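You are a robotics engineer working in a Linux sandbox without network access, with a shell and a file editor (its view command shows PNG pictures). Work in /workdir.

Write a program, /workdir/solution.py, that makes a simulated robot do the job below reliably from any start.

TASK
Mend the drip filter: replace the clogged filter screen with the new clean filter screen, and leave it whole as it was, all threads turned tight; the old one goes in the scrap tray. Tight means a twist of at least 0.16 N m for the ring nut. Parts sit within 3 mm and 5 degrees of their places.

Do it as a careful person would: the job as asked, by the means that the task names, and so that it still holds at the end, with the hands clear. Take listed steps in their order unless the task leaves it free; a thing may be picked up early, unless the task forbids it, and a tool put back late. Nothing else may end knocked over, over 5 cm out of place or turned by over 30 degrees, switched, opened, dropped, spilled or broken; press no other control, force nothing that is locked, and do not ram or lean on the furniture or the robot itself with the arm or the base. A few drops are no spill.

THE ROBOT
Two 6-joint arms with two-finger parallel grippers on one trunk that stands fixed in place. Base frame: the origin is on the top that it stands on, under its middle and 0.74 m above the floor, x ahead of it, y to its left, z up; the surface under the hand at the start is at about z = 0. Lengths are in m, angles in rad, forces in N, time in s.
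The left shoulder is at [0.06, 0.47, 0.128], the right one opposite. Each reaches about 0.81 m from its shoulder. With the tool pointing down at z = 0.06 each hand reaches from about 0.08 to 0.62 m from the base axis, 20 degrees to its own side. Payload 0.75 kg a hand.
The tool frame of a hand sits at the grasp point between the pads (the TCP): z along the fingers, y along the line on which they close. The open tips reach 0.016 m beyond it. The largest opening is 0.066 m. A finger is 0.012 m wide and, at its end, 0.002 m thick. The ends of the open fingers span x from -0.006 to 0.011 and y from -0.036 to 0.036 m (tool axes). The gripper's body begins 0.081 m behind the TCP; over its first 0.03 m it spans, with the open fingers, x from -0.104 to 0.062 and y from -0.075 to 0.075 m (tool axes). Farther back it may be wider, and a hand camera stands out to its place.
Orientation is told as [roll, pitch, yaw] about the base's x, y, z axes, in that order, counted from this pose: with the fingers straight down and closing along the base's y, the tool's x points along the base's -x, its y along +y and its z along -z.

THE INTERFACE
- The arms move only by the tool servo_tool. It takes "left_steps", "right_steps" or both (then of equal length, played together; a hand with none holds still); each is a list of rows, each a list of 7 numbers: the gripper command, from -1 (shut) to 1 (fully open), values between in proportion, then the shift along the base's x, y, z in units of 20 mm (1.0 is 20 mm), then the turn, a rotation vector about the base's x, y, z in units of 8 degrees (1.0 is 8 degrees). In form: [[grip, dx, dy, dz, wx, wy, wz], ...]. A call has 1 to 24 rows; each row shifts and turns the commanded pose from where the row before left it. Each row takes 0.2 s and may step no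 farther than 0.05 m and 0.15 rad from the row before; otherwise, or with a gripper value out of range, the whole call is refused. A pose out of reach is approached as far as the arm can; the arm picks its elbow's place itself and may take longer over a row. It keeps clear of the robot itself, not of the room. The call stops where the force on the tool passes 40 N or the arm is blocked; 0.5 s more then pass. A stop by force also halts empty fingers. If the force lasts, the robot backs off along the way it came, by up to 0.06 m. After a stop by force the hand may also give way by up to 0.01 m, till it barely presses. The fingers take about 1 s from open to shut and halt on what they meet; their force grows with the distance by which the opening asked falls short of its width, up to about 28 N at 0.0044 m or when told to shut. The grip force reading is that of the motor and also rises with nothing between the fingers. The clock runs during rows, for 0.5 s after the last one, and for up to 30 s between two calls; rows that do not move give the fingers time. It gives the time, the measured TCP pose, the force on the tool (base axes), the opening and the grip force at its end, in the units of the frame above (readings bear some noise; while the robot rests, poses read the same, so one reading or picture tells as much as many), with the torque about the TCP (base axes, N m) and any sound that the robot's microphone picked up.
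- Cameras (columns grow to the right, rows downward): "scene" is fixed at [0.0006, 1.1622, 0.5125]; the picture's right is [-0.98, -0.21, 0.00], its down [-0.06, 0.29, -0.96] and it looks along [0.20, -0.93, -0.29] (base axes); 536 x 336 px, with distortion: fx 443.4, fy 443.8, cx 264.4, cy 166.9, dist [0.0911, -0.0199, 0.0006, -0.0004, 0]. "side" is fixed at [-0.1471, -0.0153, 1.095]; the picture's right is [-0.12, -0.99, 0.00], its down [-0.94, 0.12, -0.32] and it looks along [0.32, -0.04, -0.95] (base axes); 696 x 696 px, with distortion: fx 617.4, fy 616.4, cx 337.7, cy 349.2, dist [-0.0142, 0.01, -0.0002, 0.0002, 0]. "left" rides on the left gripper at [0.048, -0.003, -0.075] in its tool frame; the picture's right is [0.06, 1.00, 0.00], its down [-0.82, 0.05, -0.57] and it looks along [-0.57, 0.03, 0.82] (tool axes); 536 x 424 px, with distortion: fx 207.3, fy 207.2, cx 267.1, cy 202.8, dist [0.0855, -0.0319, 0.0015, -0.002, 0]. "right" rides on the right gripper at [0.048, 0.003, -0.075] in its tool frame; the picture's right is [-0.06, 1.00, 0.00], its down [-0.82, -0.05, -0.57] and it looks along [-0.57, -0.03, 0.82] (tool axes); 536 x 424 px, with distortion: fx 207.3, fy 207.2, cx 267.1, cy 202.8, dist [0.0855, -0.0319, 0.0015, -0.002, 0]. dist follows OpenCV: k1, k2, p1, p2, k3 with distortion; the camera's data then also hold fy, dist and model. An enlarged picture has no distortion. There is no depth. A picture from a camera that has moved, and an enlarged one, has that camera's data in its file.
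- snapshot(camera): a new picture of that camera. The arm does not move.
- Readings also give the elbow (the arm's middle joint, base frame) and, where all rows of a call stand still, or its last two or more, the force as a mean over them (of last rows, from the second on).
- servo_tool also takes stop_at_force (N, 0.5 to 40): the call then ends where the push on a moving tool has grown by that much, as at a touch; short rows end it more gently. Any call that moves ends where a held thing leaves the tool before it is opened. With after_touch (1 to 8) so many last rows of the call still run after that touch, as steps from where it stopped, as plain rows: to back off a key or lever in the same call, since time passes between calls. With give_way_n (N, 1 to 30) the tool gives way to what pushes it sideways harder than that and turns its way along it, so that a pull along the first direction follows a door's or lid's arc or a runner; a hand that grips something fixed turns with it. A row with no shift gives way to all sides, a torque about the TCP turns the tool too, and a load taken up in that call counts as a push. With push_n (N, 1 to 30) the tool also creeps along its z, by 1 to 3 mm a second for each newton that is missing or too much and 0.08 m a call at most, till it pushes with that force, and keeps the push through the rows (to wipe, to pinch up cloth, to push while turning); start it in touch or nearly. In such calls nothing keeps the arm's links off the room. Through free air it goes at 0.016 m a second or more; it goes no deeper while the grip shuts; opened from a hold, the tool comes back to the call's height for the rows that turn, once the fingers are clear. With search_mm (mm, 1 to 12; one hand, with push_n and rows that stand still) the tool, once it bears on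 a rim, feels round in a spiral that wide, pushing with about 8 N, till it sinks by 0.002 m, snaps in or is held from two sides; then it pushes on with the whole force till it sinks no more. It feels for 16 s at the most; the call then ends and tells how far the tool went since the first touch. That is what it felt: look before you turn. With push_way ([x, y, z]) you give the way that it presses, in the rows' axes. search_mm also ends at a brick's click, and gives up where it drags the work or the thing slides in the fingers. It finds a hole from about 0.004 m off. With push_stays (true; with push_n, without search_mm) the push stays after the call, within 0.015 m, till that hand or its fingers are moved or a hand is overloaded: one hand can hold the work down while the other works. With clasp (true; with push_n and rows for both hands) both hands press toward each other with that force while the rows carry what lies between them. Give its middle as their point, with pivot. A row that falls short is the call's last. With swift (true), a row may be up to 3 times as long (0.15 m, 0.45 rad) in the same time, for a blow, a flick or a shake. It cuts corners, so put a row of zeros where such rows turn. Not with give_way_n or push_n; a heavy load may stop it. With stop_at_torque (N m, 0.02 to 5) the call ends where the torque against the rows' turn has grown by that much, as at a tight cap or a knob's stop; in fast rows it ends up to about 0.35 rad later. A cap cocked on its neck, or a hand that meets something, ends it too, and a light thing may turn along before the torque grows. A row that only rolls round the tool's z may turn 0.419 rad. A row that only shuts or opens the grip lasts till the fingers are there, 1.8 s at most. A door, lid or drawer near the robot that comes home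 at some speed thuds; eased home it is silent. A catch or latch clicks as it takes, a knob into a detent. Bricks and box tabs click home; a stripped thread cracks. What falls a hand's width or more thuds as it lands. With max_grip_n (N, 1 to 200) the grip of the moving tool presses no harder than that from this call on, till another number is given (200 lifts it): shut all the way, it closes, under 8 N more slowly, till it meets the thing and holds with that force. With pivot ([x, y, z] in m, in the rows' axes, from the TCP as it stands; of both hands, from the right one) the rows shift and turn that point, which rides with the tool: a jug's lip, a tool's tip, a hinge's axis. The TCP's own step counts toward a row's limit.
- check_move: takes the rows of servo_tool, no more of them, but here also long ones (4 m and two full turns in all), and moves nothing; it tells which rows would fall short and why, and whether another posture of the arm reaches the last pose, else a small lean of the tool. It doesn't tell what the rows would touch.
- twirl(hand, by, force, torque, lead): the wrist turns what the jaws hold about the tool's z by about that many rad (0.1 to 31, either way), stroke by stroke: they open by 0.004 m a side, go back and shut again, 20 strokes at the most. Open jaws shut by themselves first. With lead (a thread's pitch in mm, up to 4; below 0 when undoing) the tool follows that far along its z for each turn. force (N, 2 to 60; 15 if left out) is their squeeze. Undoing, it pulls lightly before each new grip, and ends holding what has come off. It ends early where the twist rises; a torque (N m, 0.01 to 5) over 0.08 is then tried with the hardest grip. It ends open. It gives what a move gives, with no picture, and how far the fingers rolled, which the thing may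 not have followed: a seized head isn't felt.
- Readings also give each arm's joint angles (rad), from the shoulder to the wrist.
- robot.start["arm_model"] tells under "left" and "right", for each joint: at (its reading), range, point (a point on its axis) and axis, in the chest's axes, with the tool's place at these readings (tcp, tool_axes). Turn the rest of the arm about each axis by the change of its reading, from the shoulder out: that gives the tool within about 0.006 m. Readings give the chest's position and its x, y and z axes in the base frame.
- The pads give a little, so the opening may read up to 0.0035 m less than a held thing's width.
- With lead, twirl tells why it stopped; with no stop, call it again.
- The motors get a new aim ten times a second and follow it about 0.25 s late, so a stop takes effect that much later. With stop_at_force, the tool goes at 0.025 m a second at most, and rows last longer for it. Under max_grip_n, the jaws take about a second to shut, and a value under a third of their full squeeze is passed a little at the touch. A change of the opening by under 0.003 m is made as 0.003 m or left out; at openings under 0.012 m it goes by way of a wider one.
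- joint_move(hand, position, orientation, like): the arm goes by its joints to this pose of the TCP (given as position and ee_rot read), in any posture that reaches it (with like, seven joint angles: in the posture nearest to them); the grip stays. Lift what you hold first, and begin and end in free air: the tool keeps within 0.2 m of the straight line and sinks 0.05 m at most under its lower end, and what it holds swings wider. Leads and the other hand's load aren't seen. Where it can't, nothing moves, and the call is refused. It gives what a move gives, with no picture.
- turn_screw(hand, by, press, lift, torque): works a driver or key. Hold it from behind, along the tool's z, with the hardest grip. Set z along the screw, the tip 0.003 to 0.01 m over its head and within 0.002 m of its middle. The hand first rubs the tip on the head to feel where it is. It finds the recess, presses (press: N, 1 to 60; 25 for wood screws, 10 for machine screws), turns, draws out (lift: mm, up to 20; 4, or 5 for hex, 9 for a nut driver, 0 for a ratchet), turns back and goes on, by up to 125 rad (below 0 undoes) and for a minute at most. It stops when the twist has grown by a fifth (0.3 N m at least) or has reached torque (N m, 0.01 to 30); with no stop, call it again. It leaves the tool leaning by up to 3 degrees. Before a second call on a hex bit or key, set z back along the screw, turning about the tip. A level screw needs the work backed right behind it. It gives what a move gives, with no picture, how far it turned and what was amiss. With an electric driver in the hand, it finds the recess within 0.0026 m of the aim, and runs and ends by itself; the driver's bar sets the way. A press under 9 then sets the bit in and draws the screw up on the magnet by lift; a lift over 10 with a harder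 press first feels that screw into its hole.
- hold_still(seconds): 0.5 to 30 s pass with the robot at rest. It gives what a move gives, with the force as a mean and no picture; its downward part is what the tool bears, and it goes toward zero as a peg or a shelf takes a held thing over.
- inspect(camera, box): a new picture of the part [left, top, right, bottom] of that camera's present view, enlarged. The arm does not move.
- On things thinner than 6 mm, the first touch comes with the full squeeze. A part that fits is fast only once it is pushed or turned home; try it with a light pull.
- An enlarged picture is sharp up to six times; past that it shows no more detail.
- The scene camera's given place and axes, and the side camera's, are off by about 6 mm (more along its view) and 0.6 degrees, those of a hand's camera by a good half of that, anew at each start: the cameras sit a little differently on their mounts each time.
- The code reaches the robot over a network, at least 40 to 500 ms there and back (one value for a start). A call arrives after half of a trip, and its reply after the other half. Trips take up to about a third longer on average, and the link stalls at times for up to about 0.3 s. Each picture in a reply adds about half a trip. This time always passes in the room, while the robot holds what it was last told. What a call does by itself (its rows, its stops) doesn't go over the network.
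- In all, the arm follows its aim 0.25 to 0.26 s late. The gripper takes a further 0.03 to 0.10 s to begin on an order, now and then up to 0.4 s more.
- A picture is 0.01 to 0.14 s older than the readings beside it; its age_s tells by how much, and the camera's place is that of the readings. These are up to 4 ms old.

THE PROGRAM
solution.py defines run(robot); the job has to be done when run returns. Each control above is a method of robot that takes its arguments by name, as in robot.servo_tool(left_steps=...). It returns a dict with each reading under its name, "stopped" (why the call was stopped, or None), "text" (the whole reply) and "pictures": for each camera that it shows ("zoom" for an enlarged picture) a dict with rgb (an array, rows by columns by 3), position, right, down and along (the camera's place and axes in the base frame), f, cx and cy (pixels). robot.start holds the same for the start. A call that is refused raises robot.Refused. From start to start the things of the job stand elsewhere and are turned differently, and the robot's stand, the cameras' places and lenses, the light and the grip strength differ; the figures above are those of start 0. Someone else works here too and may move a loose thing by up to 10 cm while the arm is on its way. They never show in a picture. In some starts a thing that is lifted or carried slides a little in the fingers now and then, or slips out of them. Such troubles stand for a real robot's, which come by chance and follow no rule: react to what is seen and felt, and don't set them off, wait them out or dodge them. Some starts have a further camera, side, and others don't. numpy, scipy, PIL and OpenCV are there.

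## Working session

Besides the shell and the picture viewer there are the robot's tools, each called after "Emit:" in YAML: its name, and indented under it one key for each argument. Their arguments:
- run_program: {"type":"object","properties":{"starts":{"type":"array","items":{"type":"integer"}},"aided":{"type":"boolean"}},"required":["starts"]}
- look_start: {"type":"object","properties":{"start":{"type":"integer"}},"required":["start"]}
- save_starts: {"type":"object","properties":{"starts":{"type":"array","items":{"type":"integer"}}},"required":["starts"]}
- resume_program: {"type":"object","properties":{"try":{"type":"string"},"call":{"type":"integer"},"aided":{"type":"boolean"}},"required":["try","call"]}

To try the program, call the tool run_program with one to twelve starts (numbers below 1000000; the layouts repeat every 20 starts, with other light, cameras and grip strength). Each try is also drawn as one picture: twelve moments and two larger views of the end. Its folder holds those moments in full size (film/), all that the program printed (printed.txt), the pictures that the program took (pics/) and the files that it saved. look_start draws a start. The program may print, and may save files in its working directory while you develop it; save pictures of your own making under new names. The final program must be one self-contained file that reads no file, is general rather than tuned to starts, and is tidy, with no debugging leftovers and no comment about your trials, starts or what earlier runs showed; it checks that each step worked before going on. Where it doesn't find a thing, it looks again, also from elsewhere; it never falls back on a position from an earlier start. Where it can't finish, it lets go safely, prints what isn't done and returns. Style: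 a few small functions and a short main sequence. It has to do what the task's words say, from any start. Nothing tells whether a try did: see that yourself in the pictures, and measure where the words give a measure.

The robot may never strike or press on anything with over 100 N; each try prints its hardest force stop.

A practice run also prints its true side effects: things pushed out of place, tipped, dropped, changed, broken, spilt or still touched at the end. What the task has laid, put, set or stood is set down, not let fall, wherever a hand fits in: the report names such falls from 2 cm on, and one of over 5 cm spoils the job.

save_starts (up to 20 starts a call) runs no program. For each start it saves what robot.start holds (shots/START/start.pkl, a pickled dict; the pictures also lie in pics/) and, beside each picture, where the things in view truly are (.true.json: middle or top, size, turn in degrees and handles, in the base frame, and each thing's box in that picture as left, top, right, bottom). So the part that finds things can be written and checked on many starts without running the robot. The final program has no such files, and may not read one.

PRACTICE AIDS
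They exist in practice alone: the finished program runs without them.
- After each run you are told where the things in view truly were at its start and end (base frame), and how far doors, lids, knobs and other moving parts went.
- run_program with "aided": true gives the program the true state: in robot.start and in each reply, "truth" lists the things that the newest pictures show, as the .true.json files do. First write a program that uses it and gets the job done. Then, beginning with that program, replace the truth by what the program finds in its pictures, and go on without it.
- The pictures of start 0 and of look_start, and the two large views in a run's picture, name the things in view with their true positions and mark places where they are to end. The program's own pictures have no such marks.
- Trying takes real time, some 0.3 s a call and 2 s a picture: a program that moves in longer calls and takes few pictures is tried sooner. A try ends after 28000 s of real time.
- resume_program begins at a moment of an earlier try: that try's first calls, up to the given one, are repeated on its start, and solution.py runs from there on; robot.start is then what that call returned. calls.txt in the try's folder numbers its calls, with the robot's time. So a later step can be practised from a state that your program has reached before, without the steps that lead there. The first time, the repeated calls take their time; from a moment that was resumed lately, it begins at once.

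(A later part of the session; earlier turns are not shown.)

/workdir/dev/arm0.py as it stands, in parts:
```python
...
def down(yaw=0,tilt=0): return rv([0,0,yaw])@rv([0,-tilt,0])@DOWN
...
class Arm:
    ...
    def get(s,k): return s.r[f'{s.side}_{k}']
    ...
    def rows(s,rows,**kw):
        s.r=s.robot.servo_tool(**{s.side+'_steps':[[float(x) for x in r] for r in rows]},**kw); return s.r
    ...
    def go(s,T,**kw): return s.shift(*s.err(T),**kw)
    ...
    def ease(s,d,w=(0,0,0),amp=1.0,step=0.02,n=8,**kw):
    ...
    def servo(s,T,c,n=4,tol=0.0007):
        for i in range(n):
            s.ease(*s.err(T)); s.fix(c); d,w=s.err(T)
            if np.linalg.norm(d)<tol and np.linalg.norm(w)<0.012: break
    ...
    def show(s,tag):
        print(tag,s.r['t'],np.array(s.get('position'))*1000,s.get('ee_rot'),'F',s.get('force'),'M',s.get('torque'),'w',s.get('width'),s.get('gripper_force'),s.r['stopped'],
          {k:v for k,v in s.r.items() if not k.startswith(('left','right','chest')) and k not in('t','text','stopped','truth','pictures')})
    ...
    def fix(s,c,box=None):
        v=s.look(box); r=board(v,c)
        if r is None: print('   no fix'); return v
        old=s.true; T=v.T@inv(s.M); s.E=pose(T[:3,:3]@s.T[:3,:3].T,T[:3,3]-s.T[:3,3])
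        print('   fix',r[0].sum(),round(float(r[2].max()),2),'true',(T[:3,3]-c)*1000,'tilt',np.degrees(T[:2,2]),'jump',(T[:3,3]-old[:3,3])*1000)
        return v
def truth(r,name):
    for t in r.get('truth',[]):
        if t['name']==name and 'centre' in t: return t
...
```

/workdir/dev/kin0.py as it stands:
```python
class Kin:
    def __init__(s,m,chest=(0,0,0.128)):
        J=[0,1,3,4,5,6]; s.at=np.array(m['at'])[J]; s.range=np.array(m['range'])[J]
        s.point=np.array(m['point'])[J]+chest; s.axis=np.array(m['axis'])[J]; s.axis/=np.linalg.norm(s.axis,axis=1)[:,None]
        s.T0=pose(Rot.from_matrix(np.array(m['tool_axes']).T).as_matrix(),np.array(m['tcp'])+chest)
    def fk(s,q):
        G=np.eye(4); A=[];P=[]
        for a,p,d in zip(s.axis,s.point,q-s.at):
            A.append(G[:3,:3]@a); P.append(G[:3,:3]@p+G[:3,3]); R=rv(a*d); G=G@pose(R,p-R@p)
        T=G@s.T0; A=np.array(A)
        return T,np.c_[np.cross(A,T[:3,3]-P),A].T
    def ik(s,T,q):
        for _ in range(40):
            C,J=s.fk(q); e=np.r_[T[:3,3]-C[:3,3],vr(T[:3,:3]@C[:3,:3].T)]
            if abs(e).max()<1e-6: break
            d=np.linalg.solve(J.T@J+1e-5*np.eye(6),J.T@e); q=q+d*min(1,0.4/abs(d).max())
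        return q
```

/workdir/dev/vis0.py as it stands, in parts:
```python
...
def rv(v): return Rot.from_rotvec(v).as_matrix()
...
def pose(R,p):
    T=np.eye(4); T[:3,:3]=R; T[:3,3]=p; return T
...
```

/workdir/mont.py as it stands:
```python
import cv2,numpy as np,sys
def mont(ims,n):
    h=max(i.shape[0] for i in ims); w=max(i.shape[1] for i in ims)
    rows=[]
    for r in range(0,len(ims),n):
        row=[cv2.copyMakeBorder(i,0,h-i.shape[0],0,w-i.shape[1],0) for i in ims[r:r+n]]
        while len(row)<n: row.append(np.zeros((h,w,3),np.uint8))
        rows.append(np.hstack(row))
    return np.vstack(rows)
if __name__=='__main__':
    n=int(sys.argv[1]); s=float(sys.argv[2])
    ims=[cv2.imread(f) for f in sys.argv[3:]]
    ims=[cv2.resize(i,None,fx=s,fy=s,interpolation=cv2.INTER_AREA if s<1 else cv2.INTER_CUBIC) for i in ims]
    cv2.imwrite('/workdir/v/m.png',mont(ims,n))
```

Emit:
resume_program:
  try: "009_start0"
  call: 200
  aided: true

```text
start 0: the program ran to its end; ended at 318 s after 54 calls; force stops 0; side effects: screen clogged is still touched; picture: runs/010_start0/film.png
truly, at the start (base frame, m): clean filter screen middle [0.189, -0.101, 0.043], turned 174.0 degrees; filter bowl middle [0.22, 0.05, 0.128], turned -90.0 degrees; ring nut middle [0.22, 0.05, 0.084], turned -90.0 degrees; clogged filter screen middle [0.22, 0.05, 0.121], turned -90.0 degrees; scrap tray top [0.21, 0.27, 0.004], turned -90.0 degrees; scrap tray middle [0.21, 0.27, 0.014], turned -90.0 degrees; drip filter leaflet middle [0.497, 0.131, 0.133], turned -105.0 degrees
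truly, at the end (base frame, m): clean filter screen middle [0.189, -0.101, 0.043], turned 174.0 degrees; filter bowl middle [0.082, 0.151, 0.042], turned 163.0 degrees; ring nut middle [0.082, 0.152, 0.01], turned -22.0 degrees; clogged filter screen middle [0.251, 0.052, 0.153], turned -92.0 degrees; scrap tray top [0.21, 0.27, 0.004], turned -90.0 degrees; drip filter leaflet middle [0.497, 0.131, 0.133], turned -105.0 degrees; scrap tray middle [0.21, 0.27, 0.014], turned -90.0 degrees
 4.3   -0.47 194.88] tilt [-0.57  0.35] jump [-0.02 -0.08  0.09]
   fix 8 0.13 true [  4.25  -1.19 198.35] tilt [0.09 0.14] jump [-0.05 -0.11 -0.33]
   fix 8 0.16 true [  4.25   0.5  153.31] tilt [-0.05 -0.23] jump [ 0.3  -0.41  0.06]
   fix 8 0.2 true [  3.98   0.86 150.75] tilt [ 0.08 -0.11] jump [-0.07  0.06 -0.06]
grip 298.5 [231.   50.7 148.9] [0.061, -0.085, -0.035] F [-0.2, 2.7, 0.1] M [-0.23, -0.14, -0.01] w 0.0227 28.3 None {}
lift 301.2 [231.1  50.3 152.3] [0.061, -0.086, -0.037] F [-0.9, 0.0, -0.3] M [0.17, -0.04, -0.01] w 0.023 27.7 None {}
   fix 8 0.18 true [  3.95   0.87 154.32] tilt [-0.02 -0.13] jump [0.07 0.31 0.17]
   truth [('clean f', [0.189, -0.101, 0.043], 174.0, 0), ('filter ', [0.082, 0.151, 0.042], 163.0, 0), ('ring nu', [0.082, 0.152, 0.01], -22.0, 0), ('clogged', [0.22, 0.051, 0.124], -92.0, 1)]
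lift 304.3 [231.4  50.6 154. ] [0.065, -0.085, -0.039] F [2.0, -6.9, 1.3] M [0.28, 0.05, 0.03] w 0.023 28.2 None {}
   fix 8 0.22 true [  4.17   1.02 155.73] tilt [0.03 0.03] jump [-0.08 -0.15 -0.3 ]
   truth [('clean f', [0.189, -0.101, 0.043], 174.0, 0), ('filter ', [0.082, 0.151, 0.042], 163.0, 0), ('ring nu', [0.082, 0.152, 0.01], -22.0, 0), ('clogged', [0.22, 0.051, 0.126], -92.0, 1)]
lift 307.4 [230.7  51.  155. ] [0.066, -0.084, -0.042] F [-2.1, 5.4, -4.3] M [-0.24, -0.19, -0.02] w 0.023 27.8 None {}
   fix 8 0.22 true [  3.54   1.3  156.81] tilt [-0.15  0.09] jump [ 0.07 -0.12  0.09]
   truth [('clean f', [0.189, -0.101, 0.043], 174.0, 0), ('filter ', [0.082, 0.151, 0.042], 163.0, 0), ('ring nu', [0.082, 0.152, 0.01], -22.0, 0), ('clogged', [0.22, 0.051, 0.127], -92.0, 1)]
lift 310.5 [231.1  50.5 157.9] [0.065, -0.085, -0.038] F [1.6, -3.7, -1.9] M [-0.2, -0.21, -0.02] w 0.023 28.2 None {}
   fix 8 0.17 true [  3.86   1.12 159.9 ] tilt [-0.04  0.02] jump [-0.08  0.32  0.18]
   truth [('clean f', [0.189, -0.101, 0.043], 174.0, 0), ('filter ', [0.082, 0.151, 0.042], 163.0, 0), ('ring nu', [0.082, 0.152, 0.01], -22.0, 0), ('clogged', [0.22, 0.051, 0.13], -92.0, 1)]
lift 313.6 [231.1  50.3 177.6] [0.07, -0.086, -0.038] F [0.4, -2.0, -0.8] M [0.29, 0.04, 0.03] w 0.023 28.2 None {}
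   fix 8 0.19 true [  3.67   0.62 179.51] tilt [-0.06  0.21] jump [-0.19 -0.3  -0.09]
   truth [('clean f', [0.189, -0.101, 0.043], 174.0, 0), ('filter ', [0.082, 0.151, 0.042], 163.0, 0), ('ring nu', [0.082, 0.152, 0.01], -22.0, 0), ('clogged', [0.22, 0.05, 0.15], -92.0, 1)]
   fix 8 0.19 true [ 34.15   2.3  183.37] tilt [ 0.16 -0.63] jump [0.68 0.18 0.16]
```

```bash
cd /workdir; grep -v settle runs/010_start0/printed.txt | sed "s/('clean f[^)]*), //; s/, ('clogged.*//" | cut -c1-150 | head -20;  python3 mont.py 4 0.9 $(ls runs/010_start0/pics/*zoom.png)
```

```text
   fix 8 0.35 true [  5.28   0.17 252.61] tilt [ 0.22 -0.48] jump [-0.22  2.27 -1.29]
low 259.6 [ 97.1 151.8 101. ] [0.052, -0.089, 0.0] F [0.0, -4.6, 1.4] M [0.26, 0.07, 0.06] w 0.0382 28.1 None {}
   no fix
   truth [('filter ', [0.081, 0.154, 0.075], 162.0, 1), ('ring nu', [0.082, 0.154, 0.031], -24.0, 1)
down 262.0 [ 98.3 153.5  93.4] [0.057, -0.093, 0.004] F [0.2, -2.5, -2.2] M [-0.25, -0.01, -0.03] w 0.0382 27.7 None {}
   truth [('filter ', [0.083, 0.156, 0.068], 162.0, 2), ('ring nu', [0.084, 0.156, 0.024], -23.0, 2)
down 264.4 [ 96.6 154.3  88.4] [0.059, -0.089, 0.0] F [-0.6, 7.4, -1.5] M [-0.11, 0.11, 0.01] w 0.0382 28.0 None {}
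   truth [('filter ', [0.081, 0.156, 0.063], 162.0, 2), ('ring nu', [0.082, 0.157, 0.019], -24.0, 2)
down 266.7 [ 96.9 152.8  83.1] [0.054, -0.091, 0.005] F [0.4, 1.6, -1.6] M [-0.23, 0.04, -0.02] w 0.0382 28.2 None {}
   truth [('filter ', [0.082, 0.155, 0.057], 163.0, 1), ('ring nu', [0.083, 0.155, 0.013], -23.0, 1)
down 269.1 [ 96.5 153.5  76.7] [0.056, -0.089, 0.005] F [0.6, 0.7, -1.0] M [-0.04, 0.0, 0.01] w 0.0382 27.4 None {}
   truth [('filter ', [0.081, 0.155, 0.051], 163.0, 1), ('ring nu', [0.082, 0.156, 0.01], -23.0, 0)
down 271.4 [ 96.5 155.   69.6] [0.061, -0.091, 0.005] F [-0.2, 2.4, -2.1] M [-0.22, -0.03, -0.04] w 0.0382 28.1 None {}
   truth [('filter ', [0.082, 0.157, 0.044], 163.0, 2), ('ring nu', [0.082, 0.157, 0.01], -22.0, 0)
down 273.8 [ 96.3 152.5  67.9] [0.047, -0.087, 0.003] F [0.6, 1.4, 3.8] M [0.0, 0.08, 0.04] w 0.0382 27.6 None {}
   truth [('filter ', [0.082, 0.154, 0.042], 163.0, 1), ('ring nu', [0.081, 0.155, 0.01], -22.0, 0)
down 276.1 [ 96.3 150.2  66.6] [0.035, -0.087, 0.003] F [-1.6, 6.9, 12.0] M [-0.36, 0.05, 0.02] w 0.0382 28.1 None {}
   truth [('filter ', [0.082, 0.151, 0.042], 163.0, 0), ('ring nu', [0.082, 0.152, 0.01], -22.0, 0)
   truth [('filter ', [0.082, 0.151, 0.042], 163.0, 0), ('ring nu', [0.082, 0.152, 0.01], -22.0, 0)
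   truth [('filter ', [0.082, 0.151, 0.042], 163.0, 0), ('ring nu', [0.082, 0.152, 0.01], -22.0, 0)
```

View /workdir/v/m.png

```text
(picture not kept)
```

```bash
cd /workdir
tail -12 runs/010_start0/calls.txt
cat > exp.py <<'E'
def run(robot):
    c=np.array([0.22,0.05,0])
    a=Arm(robot,'left'); a.r=robot.hold_still(seconds=0.5); a.M[:3,3]=[0.05118,-0.00125,-0.07636]
    def at(z,o):
        R=down(0); return pose(R,c+[o[0],o[1],z]-R[:,0]*0.004)
    a.E=pose(rv([-0.064,0.085,0.04]),[-0.006,0,0.003]); a.fix(c)
    for o in ([0,0],[0.002,0],[-0.003,0],[0,0.003],[0.004,0],[0,-0.0045]):
        print('offset',o)
        a.servo(at(0.173,o),c,n=3); t=truth(a.tr,'clogged filter screen'); print('   ',t['centre'],t['tilt'])
        a.ease([0,0,-0.026],step=0.004); a.show('down'); a.fix(c); t=truth(a.tr,'clogged filter screen'); print('   ',t['centre'],t['tilt'])
        a.ease([0,0,0.026])
E
cat dev/vis0.py dev/kin0.py dev/arm0.py exp.py > solution.py
```

```text
243 307.4 s servo_tool
244 307.6 s snapshot
245 310.5 s servo_tool
246 310.7 s snapshot
247 313.6 s servo_tool
248 313.8 s snapshot
249 314.2 s inspect
250 317.2 s servo_tool
251 317.3 s snapshot
252 317.8 s inspect
253 318.0 s inspect
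254 318.3 s inspect
```

Emit:
resume_program:
  try: "010_start0"
  call: 248
  aided: true

```text
start 0: the program ran to its end; ended at 408 s after 52 calls; force stops 0; side effects: screen clogged is still touched; picture: runs/011_start0/film.png
truly, at the start (base frame, m): clean filter screen middle [0.189, -0.101, 0.043], turned 174.0 degrees; filter bowl middle [0.22, 0.05, 0.128], turned -90.0 degrees; ring nut middle [0.22, 0.05, 0.084], turned -90.0 degrees; clogged filter screen middle [0.22, 0.05, 0.121], turned -90.0 degrees; scrap tray top [0.21, 0.27, 0.004], turned -90.0 degrees; scrap tray middle [0.21, 0.27, 0.014], turned -90.0 degrees; drip filter leaflet middle [0.497, 0.131, 0.133], turned -105.0 degrees
truly, at the end (base frame, m): clean filter screen middle [0.189, -0.101, 0.043], turned 174.0 degrees; filter bowl middle [0.082, 0.151, 0.042], turned 163.0 degrees; ring nut middle [0.082, 0.152, 0.01], turned -22.0 degrees; clogged filter screen middle [0.222, 0.044, 0.151], turned -96.0 degrees; scrap tray top [0.21, 0.27, 0.004], turned -90.0 degrees; scrap tray middle [0.21, 0.27, 0.014], turned -90.0 degrees; drip filter leaflet middle [0.497, 0.131, 0.133], turned -105.0 degrees
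.22, 0.05, 0.121] 1
offset [0.002, 0]
   fix 8 0.25 true [  4.85  -0.63 172.55] tilt [ 0.26 -0.24] jump [-0.87  0.15 -0.08]
   fix 8 0.17 true [  5.25   0.66 175.75] tilt [ 0.05 -0.05] jump [ 0.2   0.09 -0.1 ]
   fix 8 0.27 true [  7.28   0.11 171.94] tilt [-0.05 -0.09] jump [ 0.02 -0.45  0.08]
    [0.224, 0.05, 0.142] 1
down 345.1 [234.8  48.2 161.4] [0.03, -0.098, -0.019] F [0.3, -2.7, 18.1] M [0.29, 0.38, 0.03] w 0.023 28.5 None {}
   fix 8 0.18 true [  7.64  -1.45 163.37] tilt [ 0.68 -1.89] jump [0.26 0.14 0.13]
    [0.224, 0.048, 0.134] 1
offset [-0.003, 0]
   fix 8 0.16 true [  0.91   0.37 169.51] tilt [-0.22  0.44] jump [-0.03  0.22 -0.16]
   fix 8 0.2 true [ -0.04  -1.14 170.87] tilt [0.01 0.08] jump [ 0.06  0.09 -0.04]
   fix 8 0.2 true [  0.92  -0.42 171.95] tilt [0.08 0.16] jump [-0.04  0.22  0.18]
    [0.218, 0.05, 0.143] 2
down 361.6 [228.   49.9 148.2] [0.058, -0.091, -0.033] F [-2.4, 4.0, -1.4] M [0.17, -0.03, 0.0] w 0.023 27.7 None {}
   fix 8 0.23 true [  0.71   0.07 150.04] tilt [ 0.28 -0.23] jump [-0.11 -0.71 -0.11]
    [0.218, 0.05, 0.121] 3
offset [0, 0.003]
   fix 8 0.2 true [  4.5    2.75 173.27] tilt [-0.03 -0.07] jump [0.18 0.27 0.03]
    [0.222, 0.053, 0.145] 4
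down 371.9 [230.5  51.  160.4] [0.031, -0.096, -0.031] F [2.3, -7.7, 14.2] M [0.37, 0.16, 0.05] w 0.023 28.2 None {}
   fix 8 0.19 true [  3.28   1.06 162.12] tilt [ 0.69 -1.76] jump [-0.11 -0.39 -0.14]
    [0.221, 0.051, 0.134] 5
offset [0.004, 0]
   fix 8 0.24 true [  8.65  -0.02 174.46] tilt [ 0.04 -0.51] jump [-0.04  0.62  0.14]
   fix 8 0.19 true [  7.68  -1.1  172.91] tilt [-0.13  0.03] jump [ 0.43 -0.07  0.05]
   fix 8 0.23 true [  7.5    1.47 168.23] tilt [-0.11  0.67] jump [-0.48 -0.13  0.02]
    [0.226, 0.052, 0.14] 7
down 388.4 [234.9  49.4 159.7] [0.035, -0.1, -0.028] F [1.2, -4.7, 17.7] M [0.3, 0.25, 0.05] w 0.023 27.9 None {}
   fix 8 0.17 true [  7.77  -0.07 161.54] tilt [ 0.78 -1.68] jump [ 0.17  0.06 -0.08]
    [0.226, 0.05, 0.134] 6
offset [0, -0.0045]
   fix 8 0.18 true [  4.7   -5.97 171.88] tilt [0.15 0.14] jump [0.03 0.   0.04]
   fix 8 0.19 true [  4.78  -2.86 167.53] tilt [-0.31  0.62] jump [-0.02  0.11  0.06]
   fix 8 0.15 true [  3.88  -6.13 172.75] tilt [-0.05 -0.06] jump [ 0.1  -0.18  0.22]
    [0.223, 0.044, 0.146] 8
down 404.8 [232.7  43.2 159.4] [0.032, -0.1, -0.028] F [1.3, -2.9, 11.4] M [-0.21, 0.16, -0.02] w 0.0227 28.1 None {}
   fix 8 0.21 true [  5.92  -6.1  161.39] tilt [ 0.72 -1.73] jump [ 0.24  0.24 -0.16]
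    [0.224, 0.043, 0.135] 6
```

```bash
cd /workdir
cat > exp.py <<'E'
def run(robot):
    c=np.array(truth(robot.start,'ring nut')['centre']); c[2]=0
    side='left' if c[1]>=0 else 'right'
    a=Arm(robot,side); o=Arm(robot,'right' if side=='left' else 'left'); o.go(pose(down(),[0.28,o.sg*0.4,0.32]))
    rng=np.random.default_rng(0); yaw=-0.3*a.sg
    a.go(pose(down(yaw,0.1),c+[0,0,0.205]))
    def play(P):
        D=np.diff(np.r_[np.zeros((1,6)),P],axis=0)/np.r_[[0.02]*3,[np.radians(8)]*3]
        R=[[1,*x] for x in D]
        for i in range(0,len(R),24): a.rows(R[i:i+24])
    def J(): return a.kin.fk(np.array(a.get('joint angles'))[[0,1,3,4,5,6]])[1]
    def shake(d,amp,n,lo,rep=1):
        env=np.repeat(np.linspace(1,lo,n)*(-1.)**np.arange(n),rep); play(d+np.r_[env,0,0][:,None]*(J()@amp))
    def approach(d):
        A=np.r_[0,0,0.018,0,0,0]+J()@[0.012,0,0,0.02,0,0]; play(d+np.r_[0.5,1,1,0.8,0.6,0.4,0.2,0,0,0][:,None]*A)
    B=np.array([0.008,0.018,0.016,0.012,-0.012,0.008])
    M={'old':lambda d:shake(d,B,8,0.3),'long':lambda d:shake(d,B*1.5,20,0.2),'big':lambda d:shake(d,B*2.2,20,0.15),
       'slow':lambda d:shake(d,B*1.1,11,0.25,2),'alt':lambda d:shake(d,B*1.5*[1,1,-1,1,0.3,1],20,0.2),'approach':approach}
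    for name,f in M.items():
        cur=np.zeros(6); out=[]; dn=[]
        for k in range(7):
            t=np.r_[rng.uniform(-0.003,0.003,3),np.zeros(3)] if k<6 else np.zeros(6); f(t-cur); cur=t
            T=a.T; out.append(T[:3,3]+0.05*T[:3,2]-cur[:3])
        out=np.array(out)*1000
        print(name.ljust(9),'mean',out.mean(0)-c*1000,'std',out.std(0,ddof=1),a.r['t'])
E
cat dev/vis0.py dev/kin0.py dev/arm0.py exp.py > solution.py
```

```text
(no output)
```

Emit:
run_program:
  starts: [0,13,9]
  aided: true

```text
start 0: the program crashed; ended at 59 s after 17 calls; force stops 0; side effects: none; picture: runs/012_start0/film.png
truly, at the start (base frame, m): clean filter screen middle [0.189, -0.101, 0.043], turned 174.0 degrees; filter bowl middle [0.22, 0.05, 0.128], turned -90.0 degrees; ring nut middle [0.22, 0.05, 0.084], turned -90.0 degrees; clogged filter screen middle [0.22, 0.05, 0.121], turned -90.0 degrees; scrap tray top [0.21, 0.27, 0.004], turned -90.0 degrees; scrap tray middle [0.21, 0.27, 0.014], turned -90.0 degrees; drip filter leaflet middle [0.497, 0.131, 0.133], turned -105.0 degrees
truly, at the end (base frame, m): clean filter screen middle [0.189, -0.101, 0.043], turned 174.0 degrees; filter bowl middle [0.22, 0.05, 0.128], turned -90.0 degrees; ring nut middle [0.22, 0.05, 0.084], turned -90.0 degrees; clogged filter screen middle [0.22, 0.05, 0.121], turned -90.0 degrees; scrap tray top [0.21, 0.27, 0.004], turned -90.0 degrees; scrap tray middle [0.21, 0.27, 0.014], turned -90.0 degrees; drip filter leaflet middle [0.497, 0.131, 0.133], turned -105.0 degrees
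old       mean [  4.7    0.31 148.4 ] std [0.62 0.68 2.23] 23.2
long      mean [  4.14   0.08 148.71] std [0.57 0.71 1.56] 58.8
Traceback (most recent call last):
  File "solution.py", line 217, in run
    t=np.r_[rng.uniform(-0.003,0.003,3),np.zeros(3)] if k<6 else np.zeros(6); f(t-cur); cur=t
                                                                              ~^^^^^^^
  File "solution.py", line 212, in <lambda>
    M={'old':lambda d:shake(d,B,8,0.3),'long':lambda d:shake(d,B*1.5,20,0.2),'big':lambda d:shake(d,B*2.2,20,0.15),
                                                                                            ~~~~~^^^^^^^^^^^^^^^^^
  File "solution.py", line 208, in shake
    env=np.repeat(np.linspace(1,lo,n)*(-1.)**np.arange(n),rep); play(d+np.r_[env,0,0][:,None]*(J()@amp))
                                                                ~~~~^^^^^^^^^^^^^^^^^^^^^^^^^^^^^^^^^^^^
  File "solution.py", line 205, in play
    for i in range(0,len(R),24): a.rows(R[i:i+24])
                                 ~~~~~~^^^^^^^^^^^
  File "solution.py", line 144, in rows
    s.r=s.robot.servo_tool(**{s.side+'_steps':[[float(x) for x in r] for r in rows]},**kw); return s.r
        ~~~~~~~~~~~~~~~~~~^^^^^^^^^^^^^^^^^^^^^^^^^^^^^^^^^^^^^^^^^^^^^^^^^^^^^^^^^^^^^^^^
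Refused: row 2 steps farther than a row can; nothing moved

start 13: the program crashed; ended at 60 s after 17 calls; force stops 0; side effects: none; picture: runs/012_start13/film.png
truly, at the start (base frame, m): clean filter screen middle [0.356, -0.13, 0.043], turned -5.0 degrees; filter bowl middle [0.27, -0.05, 0.128], turned -90.0 degrees; ring nut middle [0.27, -0.05, 0.084], turned -90.0 degrees; clogged filter screen middle [0.27, -0.05, 0.121], turned -90.0 degrees; scrap tray top [0.26, 0.17, 0.004], turned -90.0 degrees; scrap tray middle [0.26, 0.17, 0.014], turned -90.0 degrees; drip filter leaflet middle [0.571, 0.001, 0.133], turned -96.0 degrees
truly, at the end (base frame, m): clean filter screen middle [0.356, -0.13, 0.043], turned -5.0 degrees; filter bowl middle [0.27, -0.05, 0.128], turned -90.0 degrees; ring nut middle [0.27, -0.05, 0.084], turned -90.0 degrees; clogged filter screen middle [0.27, -0.05, 0.121], turned -90.0 degrees; scrap tray top [0.26, 0.17, 0.004], turned -90.0 degrees; scrap tray middle [0.26, 0.17, 0.014], turned -90.0 degrees; drip filter leaflet middle [0.571, 0.001, 0.133], turned -96.0 degrees
old       mean [  3.97  -0.95 152.48] std [0.66 0.92 2.43] 24.4
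long      mean [  3.67  -0.13 151.61] std [0.61 0.58 1.18] 60.2
Traceback (most recent call last):
  File "solution.py", line 217, in run
    t=np.r_[rng.uniform(-0.003,0.003,3),np.zeros(3)] if k<6 else np.zeros(6); f(t-cur); cur=t
                                                                              ~^^^^^^^
  File "solution.py", line 212, in <lambda>
    M={'old':lambda d:shake(d,B,8,0.3),'long':lambda d:shake(d,B*1.5,20,0.2),'big':lambda d:shake(d,B*2.2,20,0.15),
                                                                                            ~~~~~^^^^^^^^^^^^^^^^^
  File "solution.py", line 208, in shake
    env=np.repeat(np.linspace(1,lo,n)*(-1.)**np.arange(n),rep); play(d+np.r_[env,0,0][:,None]*(J()@amp))
                                                                ~~~~^^^^^^^^^^^^^^^^^^^^^^^^^^^^^^^^^^^^
  File "solution.py", line 205, in play
    for i in range(0,len(R),24): a.rows(R[i:i+24])
                                 ~~~~~~^^^^^^^^^^^
  File "solution.py", line 144, in rows
    s.r=s.robot.servo_tool(**{s.side+'_steps':[[float(x) for x in r] for r in rows]},**kw); return s.r
        ~~~~~~~~~~~~~~~~~~^^^^^^^^^^^^^^^^^^^^^^^^^^^^^^^^^^^^^^^^^^^^^^^^^^^^^^^^^^^^^^^^
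Refused: row 2 steps farther than a row can; nothing moved

start 9: the program crashed; ended at 59 s after 17 calls; force stops 0; side effects: none; picture: runs/012_start9/film.png
truly, at the start (base frame, m): clean filter screen middle [0.098, -0.05, 0.043], turned -24.0 degrees; filter bowl middle [0.17, 0.0, 0.128], turned -90.0 degrees; ring nut middle [0.17, 0.0, 0.084], turned -90.0 degrees; clogged filter screen middle [0.17, 0.0, 0.121], turned -90.0 degrees; scrap tray top [0.16, 0.22, 0.004], turned -90.0 degrees; drip filter leaflet middle [0.472, 0.056, 0.133], turned -109.0 degrees; scrap tray middle [0.16, 0.22, 0.014], turned -90.0 degrees
truly, at the end (base frame, m): clean filter screen middle [0.098, -0.05, 0.043], turned -24.0 degrees; filter bowl middle [0.17, 0.0, 0.128], turned -90.0 degrees; ring nut middle [0.17, 0.0, 0.084], turned -90.0 degrees; clogged filter screen middle [0.17, 0.0, 0.121], turned -90.0 degrees; scrap tray top [0.16, 0.22, 0.004], turned -90.0 degrees; scrap tray middle [0.16, 0.22, 0.014], turned -90.0 degrees; drip filter leaflet middle [0.472, 0.056, 0.133], turned -109.0 degrees
old       mean [  3.73   0.12 149.74] std [1.26 0.58 1.83] 24.0
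long      mean [  3.26   0.19 147.45] std [0.78 0.87 1.32] 58.8
Traceback (most recent call last):
  File "solution.py", line 217, in run
    t=np.r_[rng.uniform(-0.003,0.003,3),np.zeros(3)] if k<6 else np.zeros(6); f(t-cur); cur=t
                                                                              ~^^^^^^^
  File "solution.py", line 212, in <lambda>
    M={'old':lambda d:shake(d,B,8,0.3),'long':lambda d:shake(d,B*1.5,20,0.2),'big':lambda d:shake(d,B*2.2,20,0.15),
                                                                                            ~~~~~^^^^^^^^^^^^^^^^^
  File "solution.py", line 208, in shake
    env=np.repeat(np.linspace(1,lo,n)*(-1.)**np.arange(n),rep); play(d+np.r_[env,0,0][:,None]*(J()@amp))
                                                                ~~~~^^^^^^^^^^^^^^^^^^^^^^^^^^^^^^^^^^^^
  File "solution.py", line 205, in play
    for i in range(0,len(R),24): a.rows(R[i:i+24])
                                 ~~~~~~^^^^^^^^^^^
  File "solution.py", line 144, in rows
    s.r=s.robot.servo_tool(**{s.side+'_steps':[[float(x) for x in r] for r in rows]},**kw); return s.r
        ~~~~~~~~~~~~~~~~~~^^^^^^^^^^^^^^^^^^^^^^^^^^^^^^^^^^^^^^^^^^^^^^^^^^^^^^^^^^^^^^^^
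Refused: row 2 steps farther than a row can; nothing moved
```

```bash
cd /workdir && cat dev/vis0.py
```

```text
import numpy as np, cv2, itertools
from scipy.spatial.transform import Rotation as Rot
from scipy.optimize import least_squares
from scipy import ndimage
def rv(v): return Rot.from_rotvec(v).as_matrix()
def vr(R): return Rot.from_matrix(R).as_rotvec()
def pose(R,p):
    T=np.eye(4); T[:3,:3]=R; T[:3,3]=p; return T
inv=np.linalg.inv
class View:
    def __init__(s,p):
        s.rgb=np.asarray(p['rgb']).astype(np.float32); s.f=np.array([p['f'],p.get('fy',p['f'])]); s.c=np.array([p['cx'],p['cy']])
        s.dist=np.array(p.get('dist',np.zeros(5)),float)
        s.read=pose(Rot.from_matrix(np.c_[p['right'],p['down'],p['along']]).as_matrix(),p['position']); s.T=s.read.copy()
    def px(s,P,T=None):
        T=s.T if T is None else T
        Q=(np.asarray(P)-T[:3,3])@T[:3,:3]; z=np.maximum(Q[...,2],1e-3)
        x,y=Q[...,0]/z,Q[...,1]/z; k1,k2,p1,p2,k3=s.dist; r=np.minimum(x*x+y*y,3.2); g=1+r*(k1+r*(k2+r*k3))
        return np.stack([x*g+2*p1*x*y+p2*(r+2*x*x),y*g+p1*(r+2*y*y)+2*p2*x*y],-1)*s.f+s.c
    def rays(s,u):
        K=np.array([[s.f[0],0,s.c[0]],[0,s.f[1],s.c[1]],[0,0,1]])
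        n=cv2.undistortPoints(np.asarray(u,float).reshape(-1,1,2),K,s.dist).reshape(-1,2)
        return np.c_[n,np.ones(len(n))]@s.T[:3,:3].T
    def on(s,u,z):
        d=s.rays(u); return s.T[:3,3]+d*((z-s.T[2,3])/d[:,2:])
    def sample(s,P,img=None):
        u=s.px(P).astype(np.float32); sh=u.shape[:-1]
        u=u.reshape(sh[0],-1,2)
        o=cv2.remap(s.rgb if img is None else img,u[...,0],u[...,1],cv2.INTER_LINEAR,borderValue=0)
        return o.reshape(*sh,*o.shape[2:])
def grid(c,half,res):
    a=np.arange(-half,half+res/2,res); X,Y=np.meshgrid(a,a,indexing='ij')
    return np.stack([X,Y,0*X],-1)+c
SCREWS=np.array([[sx*a,sy*b,z] for a,b,z in ((0.037,0.105,0.0185),(0.026,0.06,0.0255)) for sx in (-1,1) for sy in (-1,1)])
def dots(v,c):
    G=grid([c[0],c[1],0.021],0.17,0.0007); g=np.log(v.sample(G).mean(-1)+8)
    g1=cv2.GaussianBlur(g,(0,0),0.8); core=cv2.dilate(g1,cv2.getStructuringElement(cv2.MORPH_ELLIPSE,(5,5)))
    k=np.zeros((19,19),np.uint8); cv2.circle(k,(9,9),8,1,1)
    s=cv2.erode(g1,k)-core
    s=cv2.GaussianBlur(s,(0,0),1)
    i=np.argwhere((s==cv2.dilate(s,np.ones((9,9))))&(s>0.12))
    i=i[np.argsort(-s[tuple(i.T)])[:25]]
    return G[tuple(i.T)], s[tuple(i.T)]
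def refine(v,P):
    for _ in range(3):
        G=grid(P,0.0065,0.0002); g=v.sample(G).mean(-1); d=G-P; r=np.linalg.norm(d,axis=-1)
        ring=(r>0.005)&(r<0.0063); A=np.stack([np.ones_like(r),d[...,0],d[...,1]],-1)
        bg=A@np.linalg.lstsq(A[ring],g[ring],rcond=None)[0]
        g=g/np.maximum(bg,1); lo=np.median(g[r<0.002])
        if lo>0.8 or g[ring].std()>0.3*(1-lo): return None
        w=np.clip(((1-g)/(1-lo)-0.3)/0.4,0,1)*(r<0.0052)
        P=P+(d*w[...,None]).sum((0,1))/w.sum()
    return P
def pnp(v,P,u,prior=1.):
    def res(x):
        T=v.T@pose(rv(x[:3]),x[3:])
        D=inv(v.read)@T
        return np.r_[(v.px(P,T)-u).ravel()/0.2,prior*vr(D[:3,:3])/0.08,prior*D[:3,3]/0.03]
    x=least_squares(res,np.zeros(6),loss='soft_l1',x_scale=[1,1,1,.2,.2,.2]).x
    v.T=v.T@pose(rv(x[:3]),x[3:]); return np.linalg.norm(v.px(P)-u,axis=1)
def board(v,c):
    S=SCREWS+c; D,s=dots(v,c)
    if len(D)<4: return None
    m=S[:,0]+1j*S[:,1]; d=D[:,0]+1j*D[:,1]; best=(0,None)
    for a,b in itertools.combinations(range(8),2):
        for i,j in itertools.permutations(range(len(d)),2):
            k=(d[i]-d[j])/(m[a]-m[b])
            if abs(k-1)>0.2 or abs(d[i]-m[a])>0.05: continue
            e=np.abs(((m-m[a])*k+d[i])[:,None]-d); sc=np.clip(1-(e.min(1)/0.008)**2,0,1).sum()
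            if sc>best[0]: best=(sc,e)
    if best[0]<3: return None
    e=best[1]; ok=e.min(1)<0.008
    pnp(v,S[ok],v.px(D[e.argmin(1)[ok]]))
    for _ in range(2):
        R=[refine(v,P) for P in S]; ok=np.array([r is not None and np.linalg.norm(r-P)<0.003 for r,P in zip(R,S)])
        if ok.sum()<4: return None
        u=v.px(np.array([r for r,o in zip(R,ok) if o])); err=pnp(v,S[ok],u,0.2)
    return ok,u,err
def red(c): return c[...,0]-c[...,1]
def blue(c): return c[...,2]-c[...,0]
def edges(v,P,N,feat,reach):
    """strongest fall of feat from P towards P+N, within reach (m)"""
    u=v.px(P); n=v.px(P+N*1e-3)-u; t=np.linspace(-reach,reach,41)*1000
    U=(u[:,None]+n[:,None]*t[None,:,None]).astype(np.float32)
    g=feat(cv2.remap(v.rgb,U[...,0],U[...,1],cv2.INTER_LINEAR,borderMode=cv2.BORDER_REPLICATE))
    d=-ndimage.gaussian_filter1d(g,1.5,axis=1,order=1); i=d[:,1:-1].argmax(1)+1; k=np.arange(len(P))
    a,b,c=d[k,i-1],d[k,i],d[k,i+1]; off=np.clip(0.5*(a-c)/np.minimum(a-2*b+c,-1e-6),-1,1)
    return u+n*(t[i]+off*(t[1]-t[0]))[:,None], b
def ring(c,r,n=48):
    a=np.arange(n)*2*np.pi/n; N=np.c_[np.cos(a),np.sin(a),0*a]; return c+r*N,N
def MN(sg):
    al=np.array([-0.574,0.0345*sg,0.818]); ri=np.array([0.0602*sg,0.998,0]); al/=np.linalg.norm(al); ri-=al*(ri@al); ri/=np.linalg.norm(ri)
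    return pose(np.c_[ri,np.cross(al,ri),al],[0.048,-0.003*sg,-0.075])
def dark(c): return -np.log(c.mean(-1)+25)
FING=np.array([-0.0027,0.1715,0.0129,-0.254,0.0144,0.0])
def finger_edges(g=FING,w=0.033):
    P=[];N=[]
    for s in (-1,1):
        for z in np.linspace(-0.02,0.012,12): P.append([g[0]+g[1]*z,s*w,z]); N.append([-1,0,g[1]])
        for z in np.linspace(-0.006,0.011,10): P.append([g[2]+g[3]*z,s*(w+0.002+(0.016-z)*0.25),z]); N.append([1,0,-g[3]])
        for x in np.linspace(0.001,0.007,8): P.append([x,s*w,g[4]+g[5]*x]); N.append([-g[5],0,1])
    N=np.array(N); return np.array(P),N/np.linalg.norm(N,axis=1)[:,None]
```

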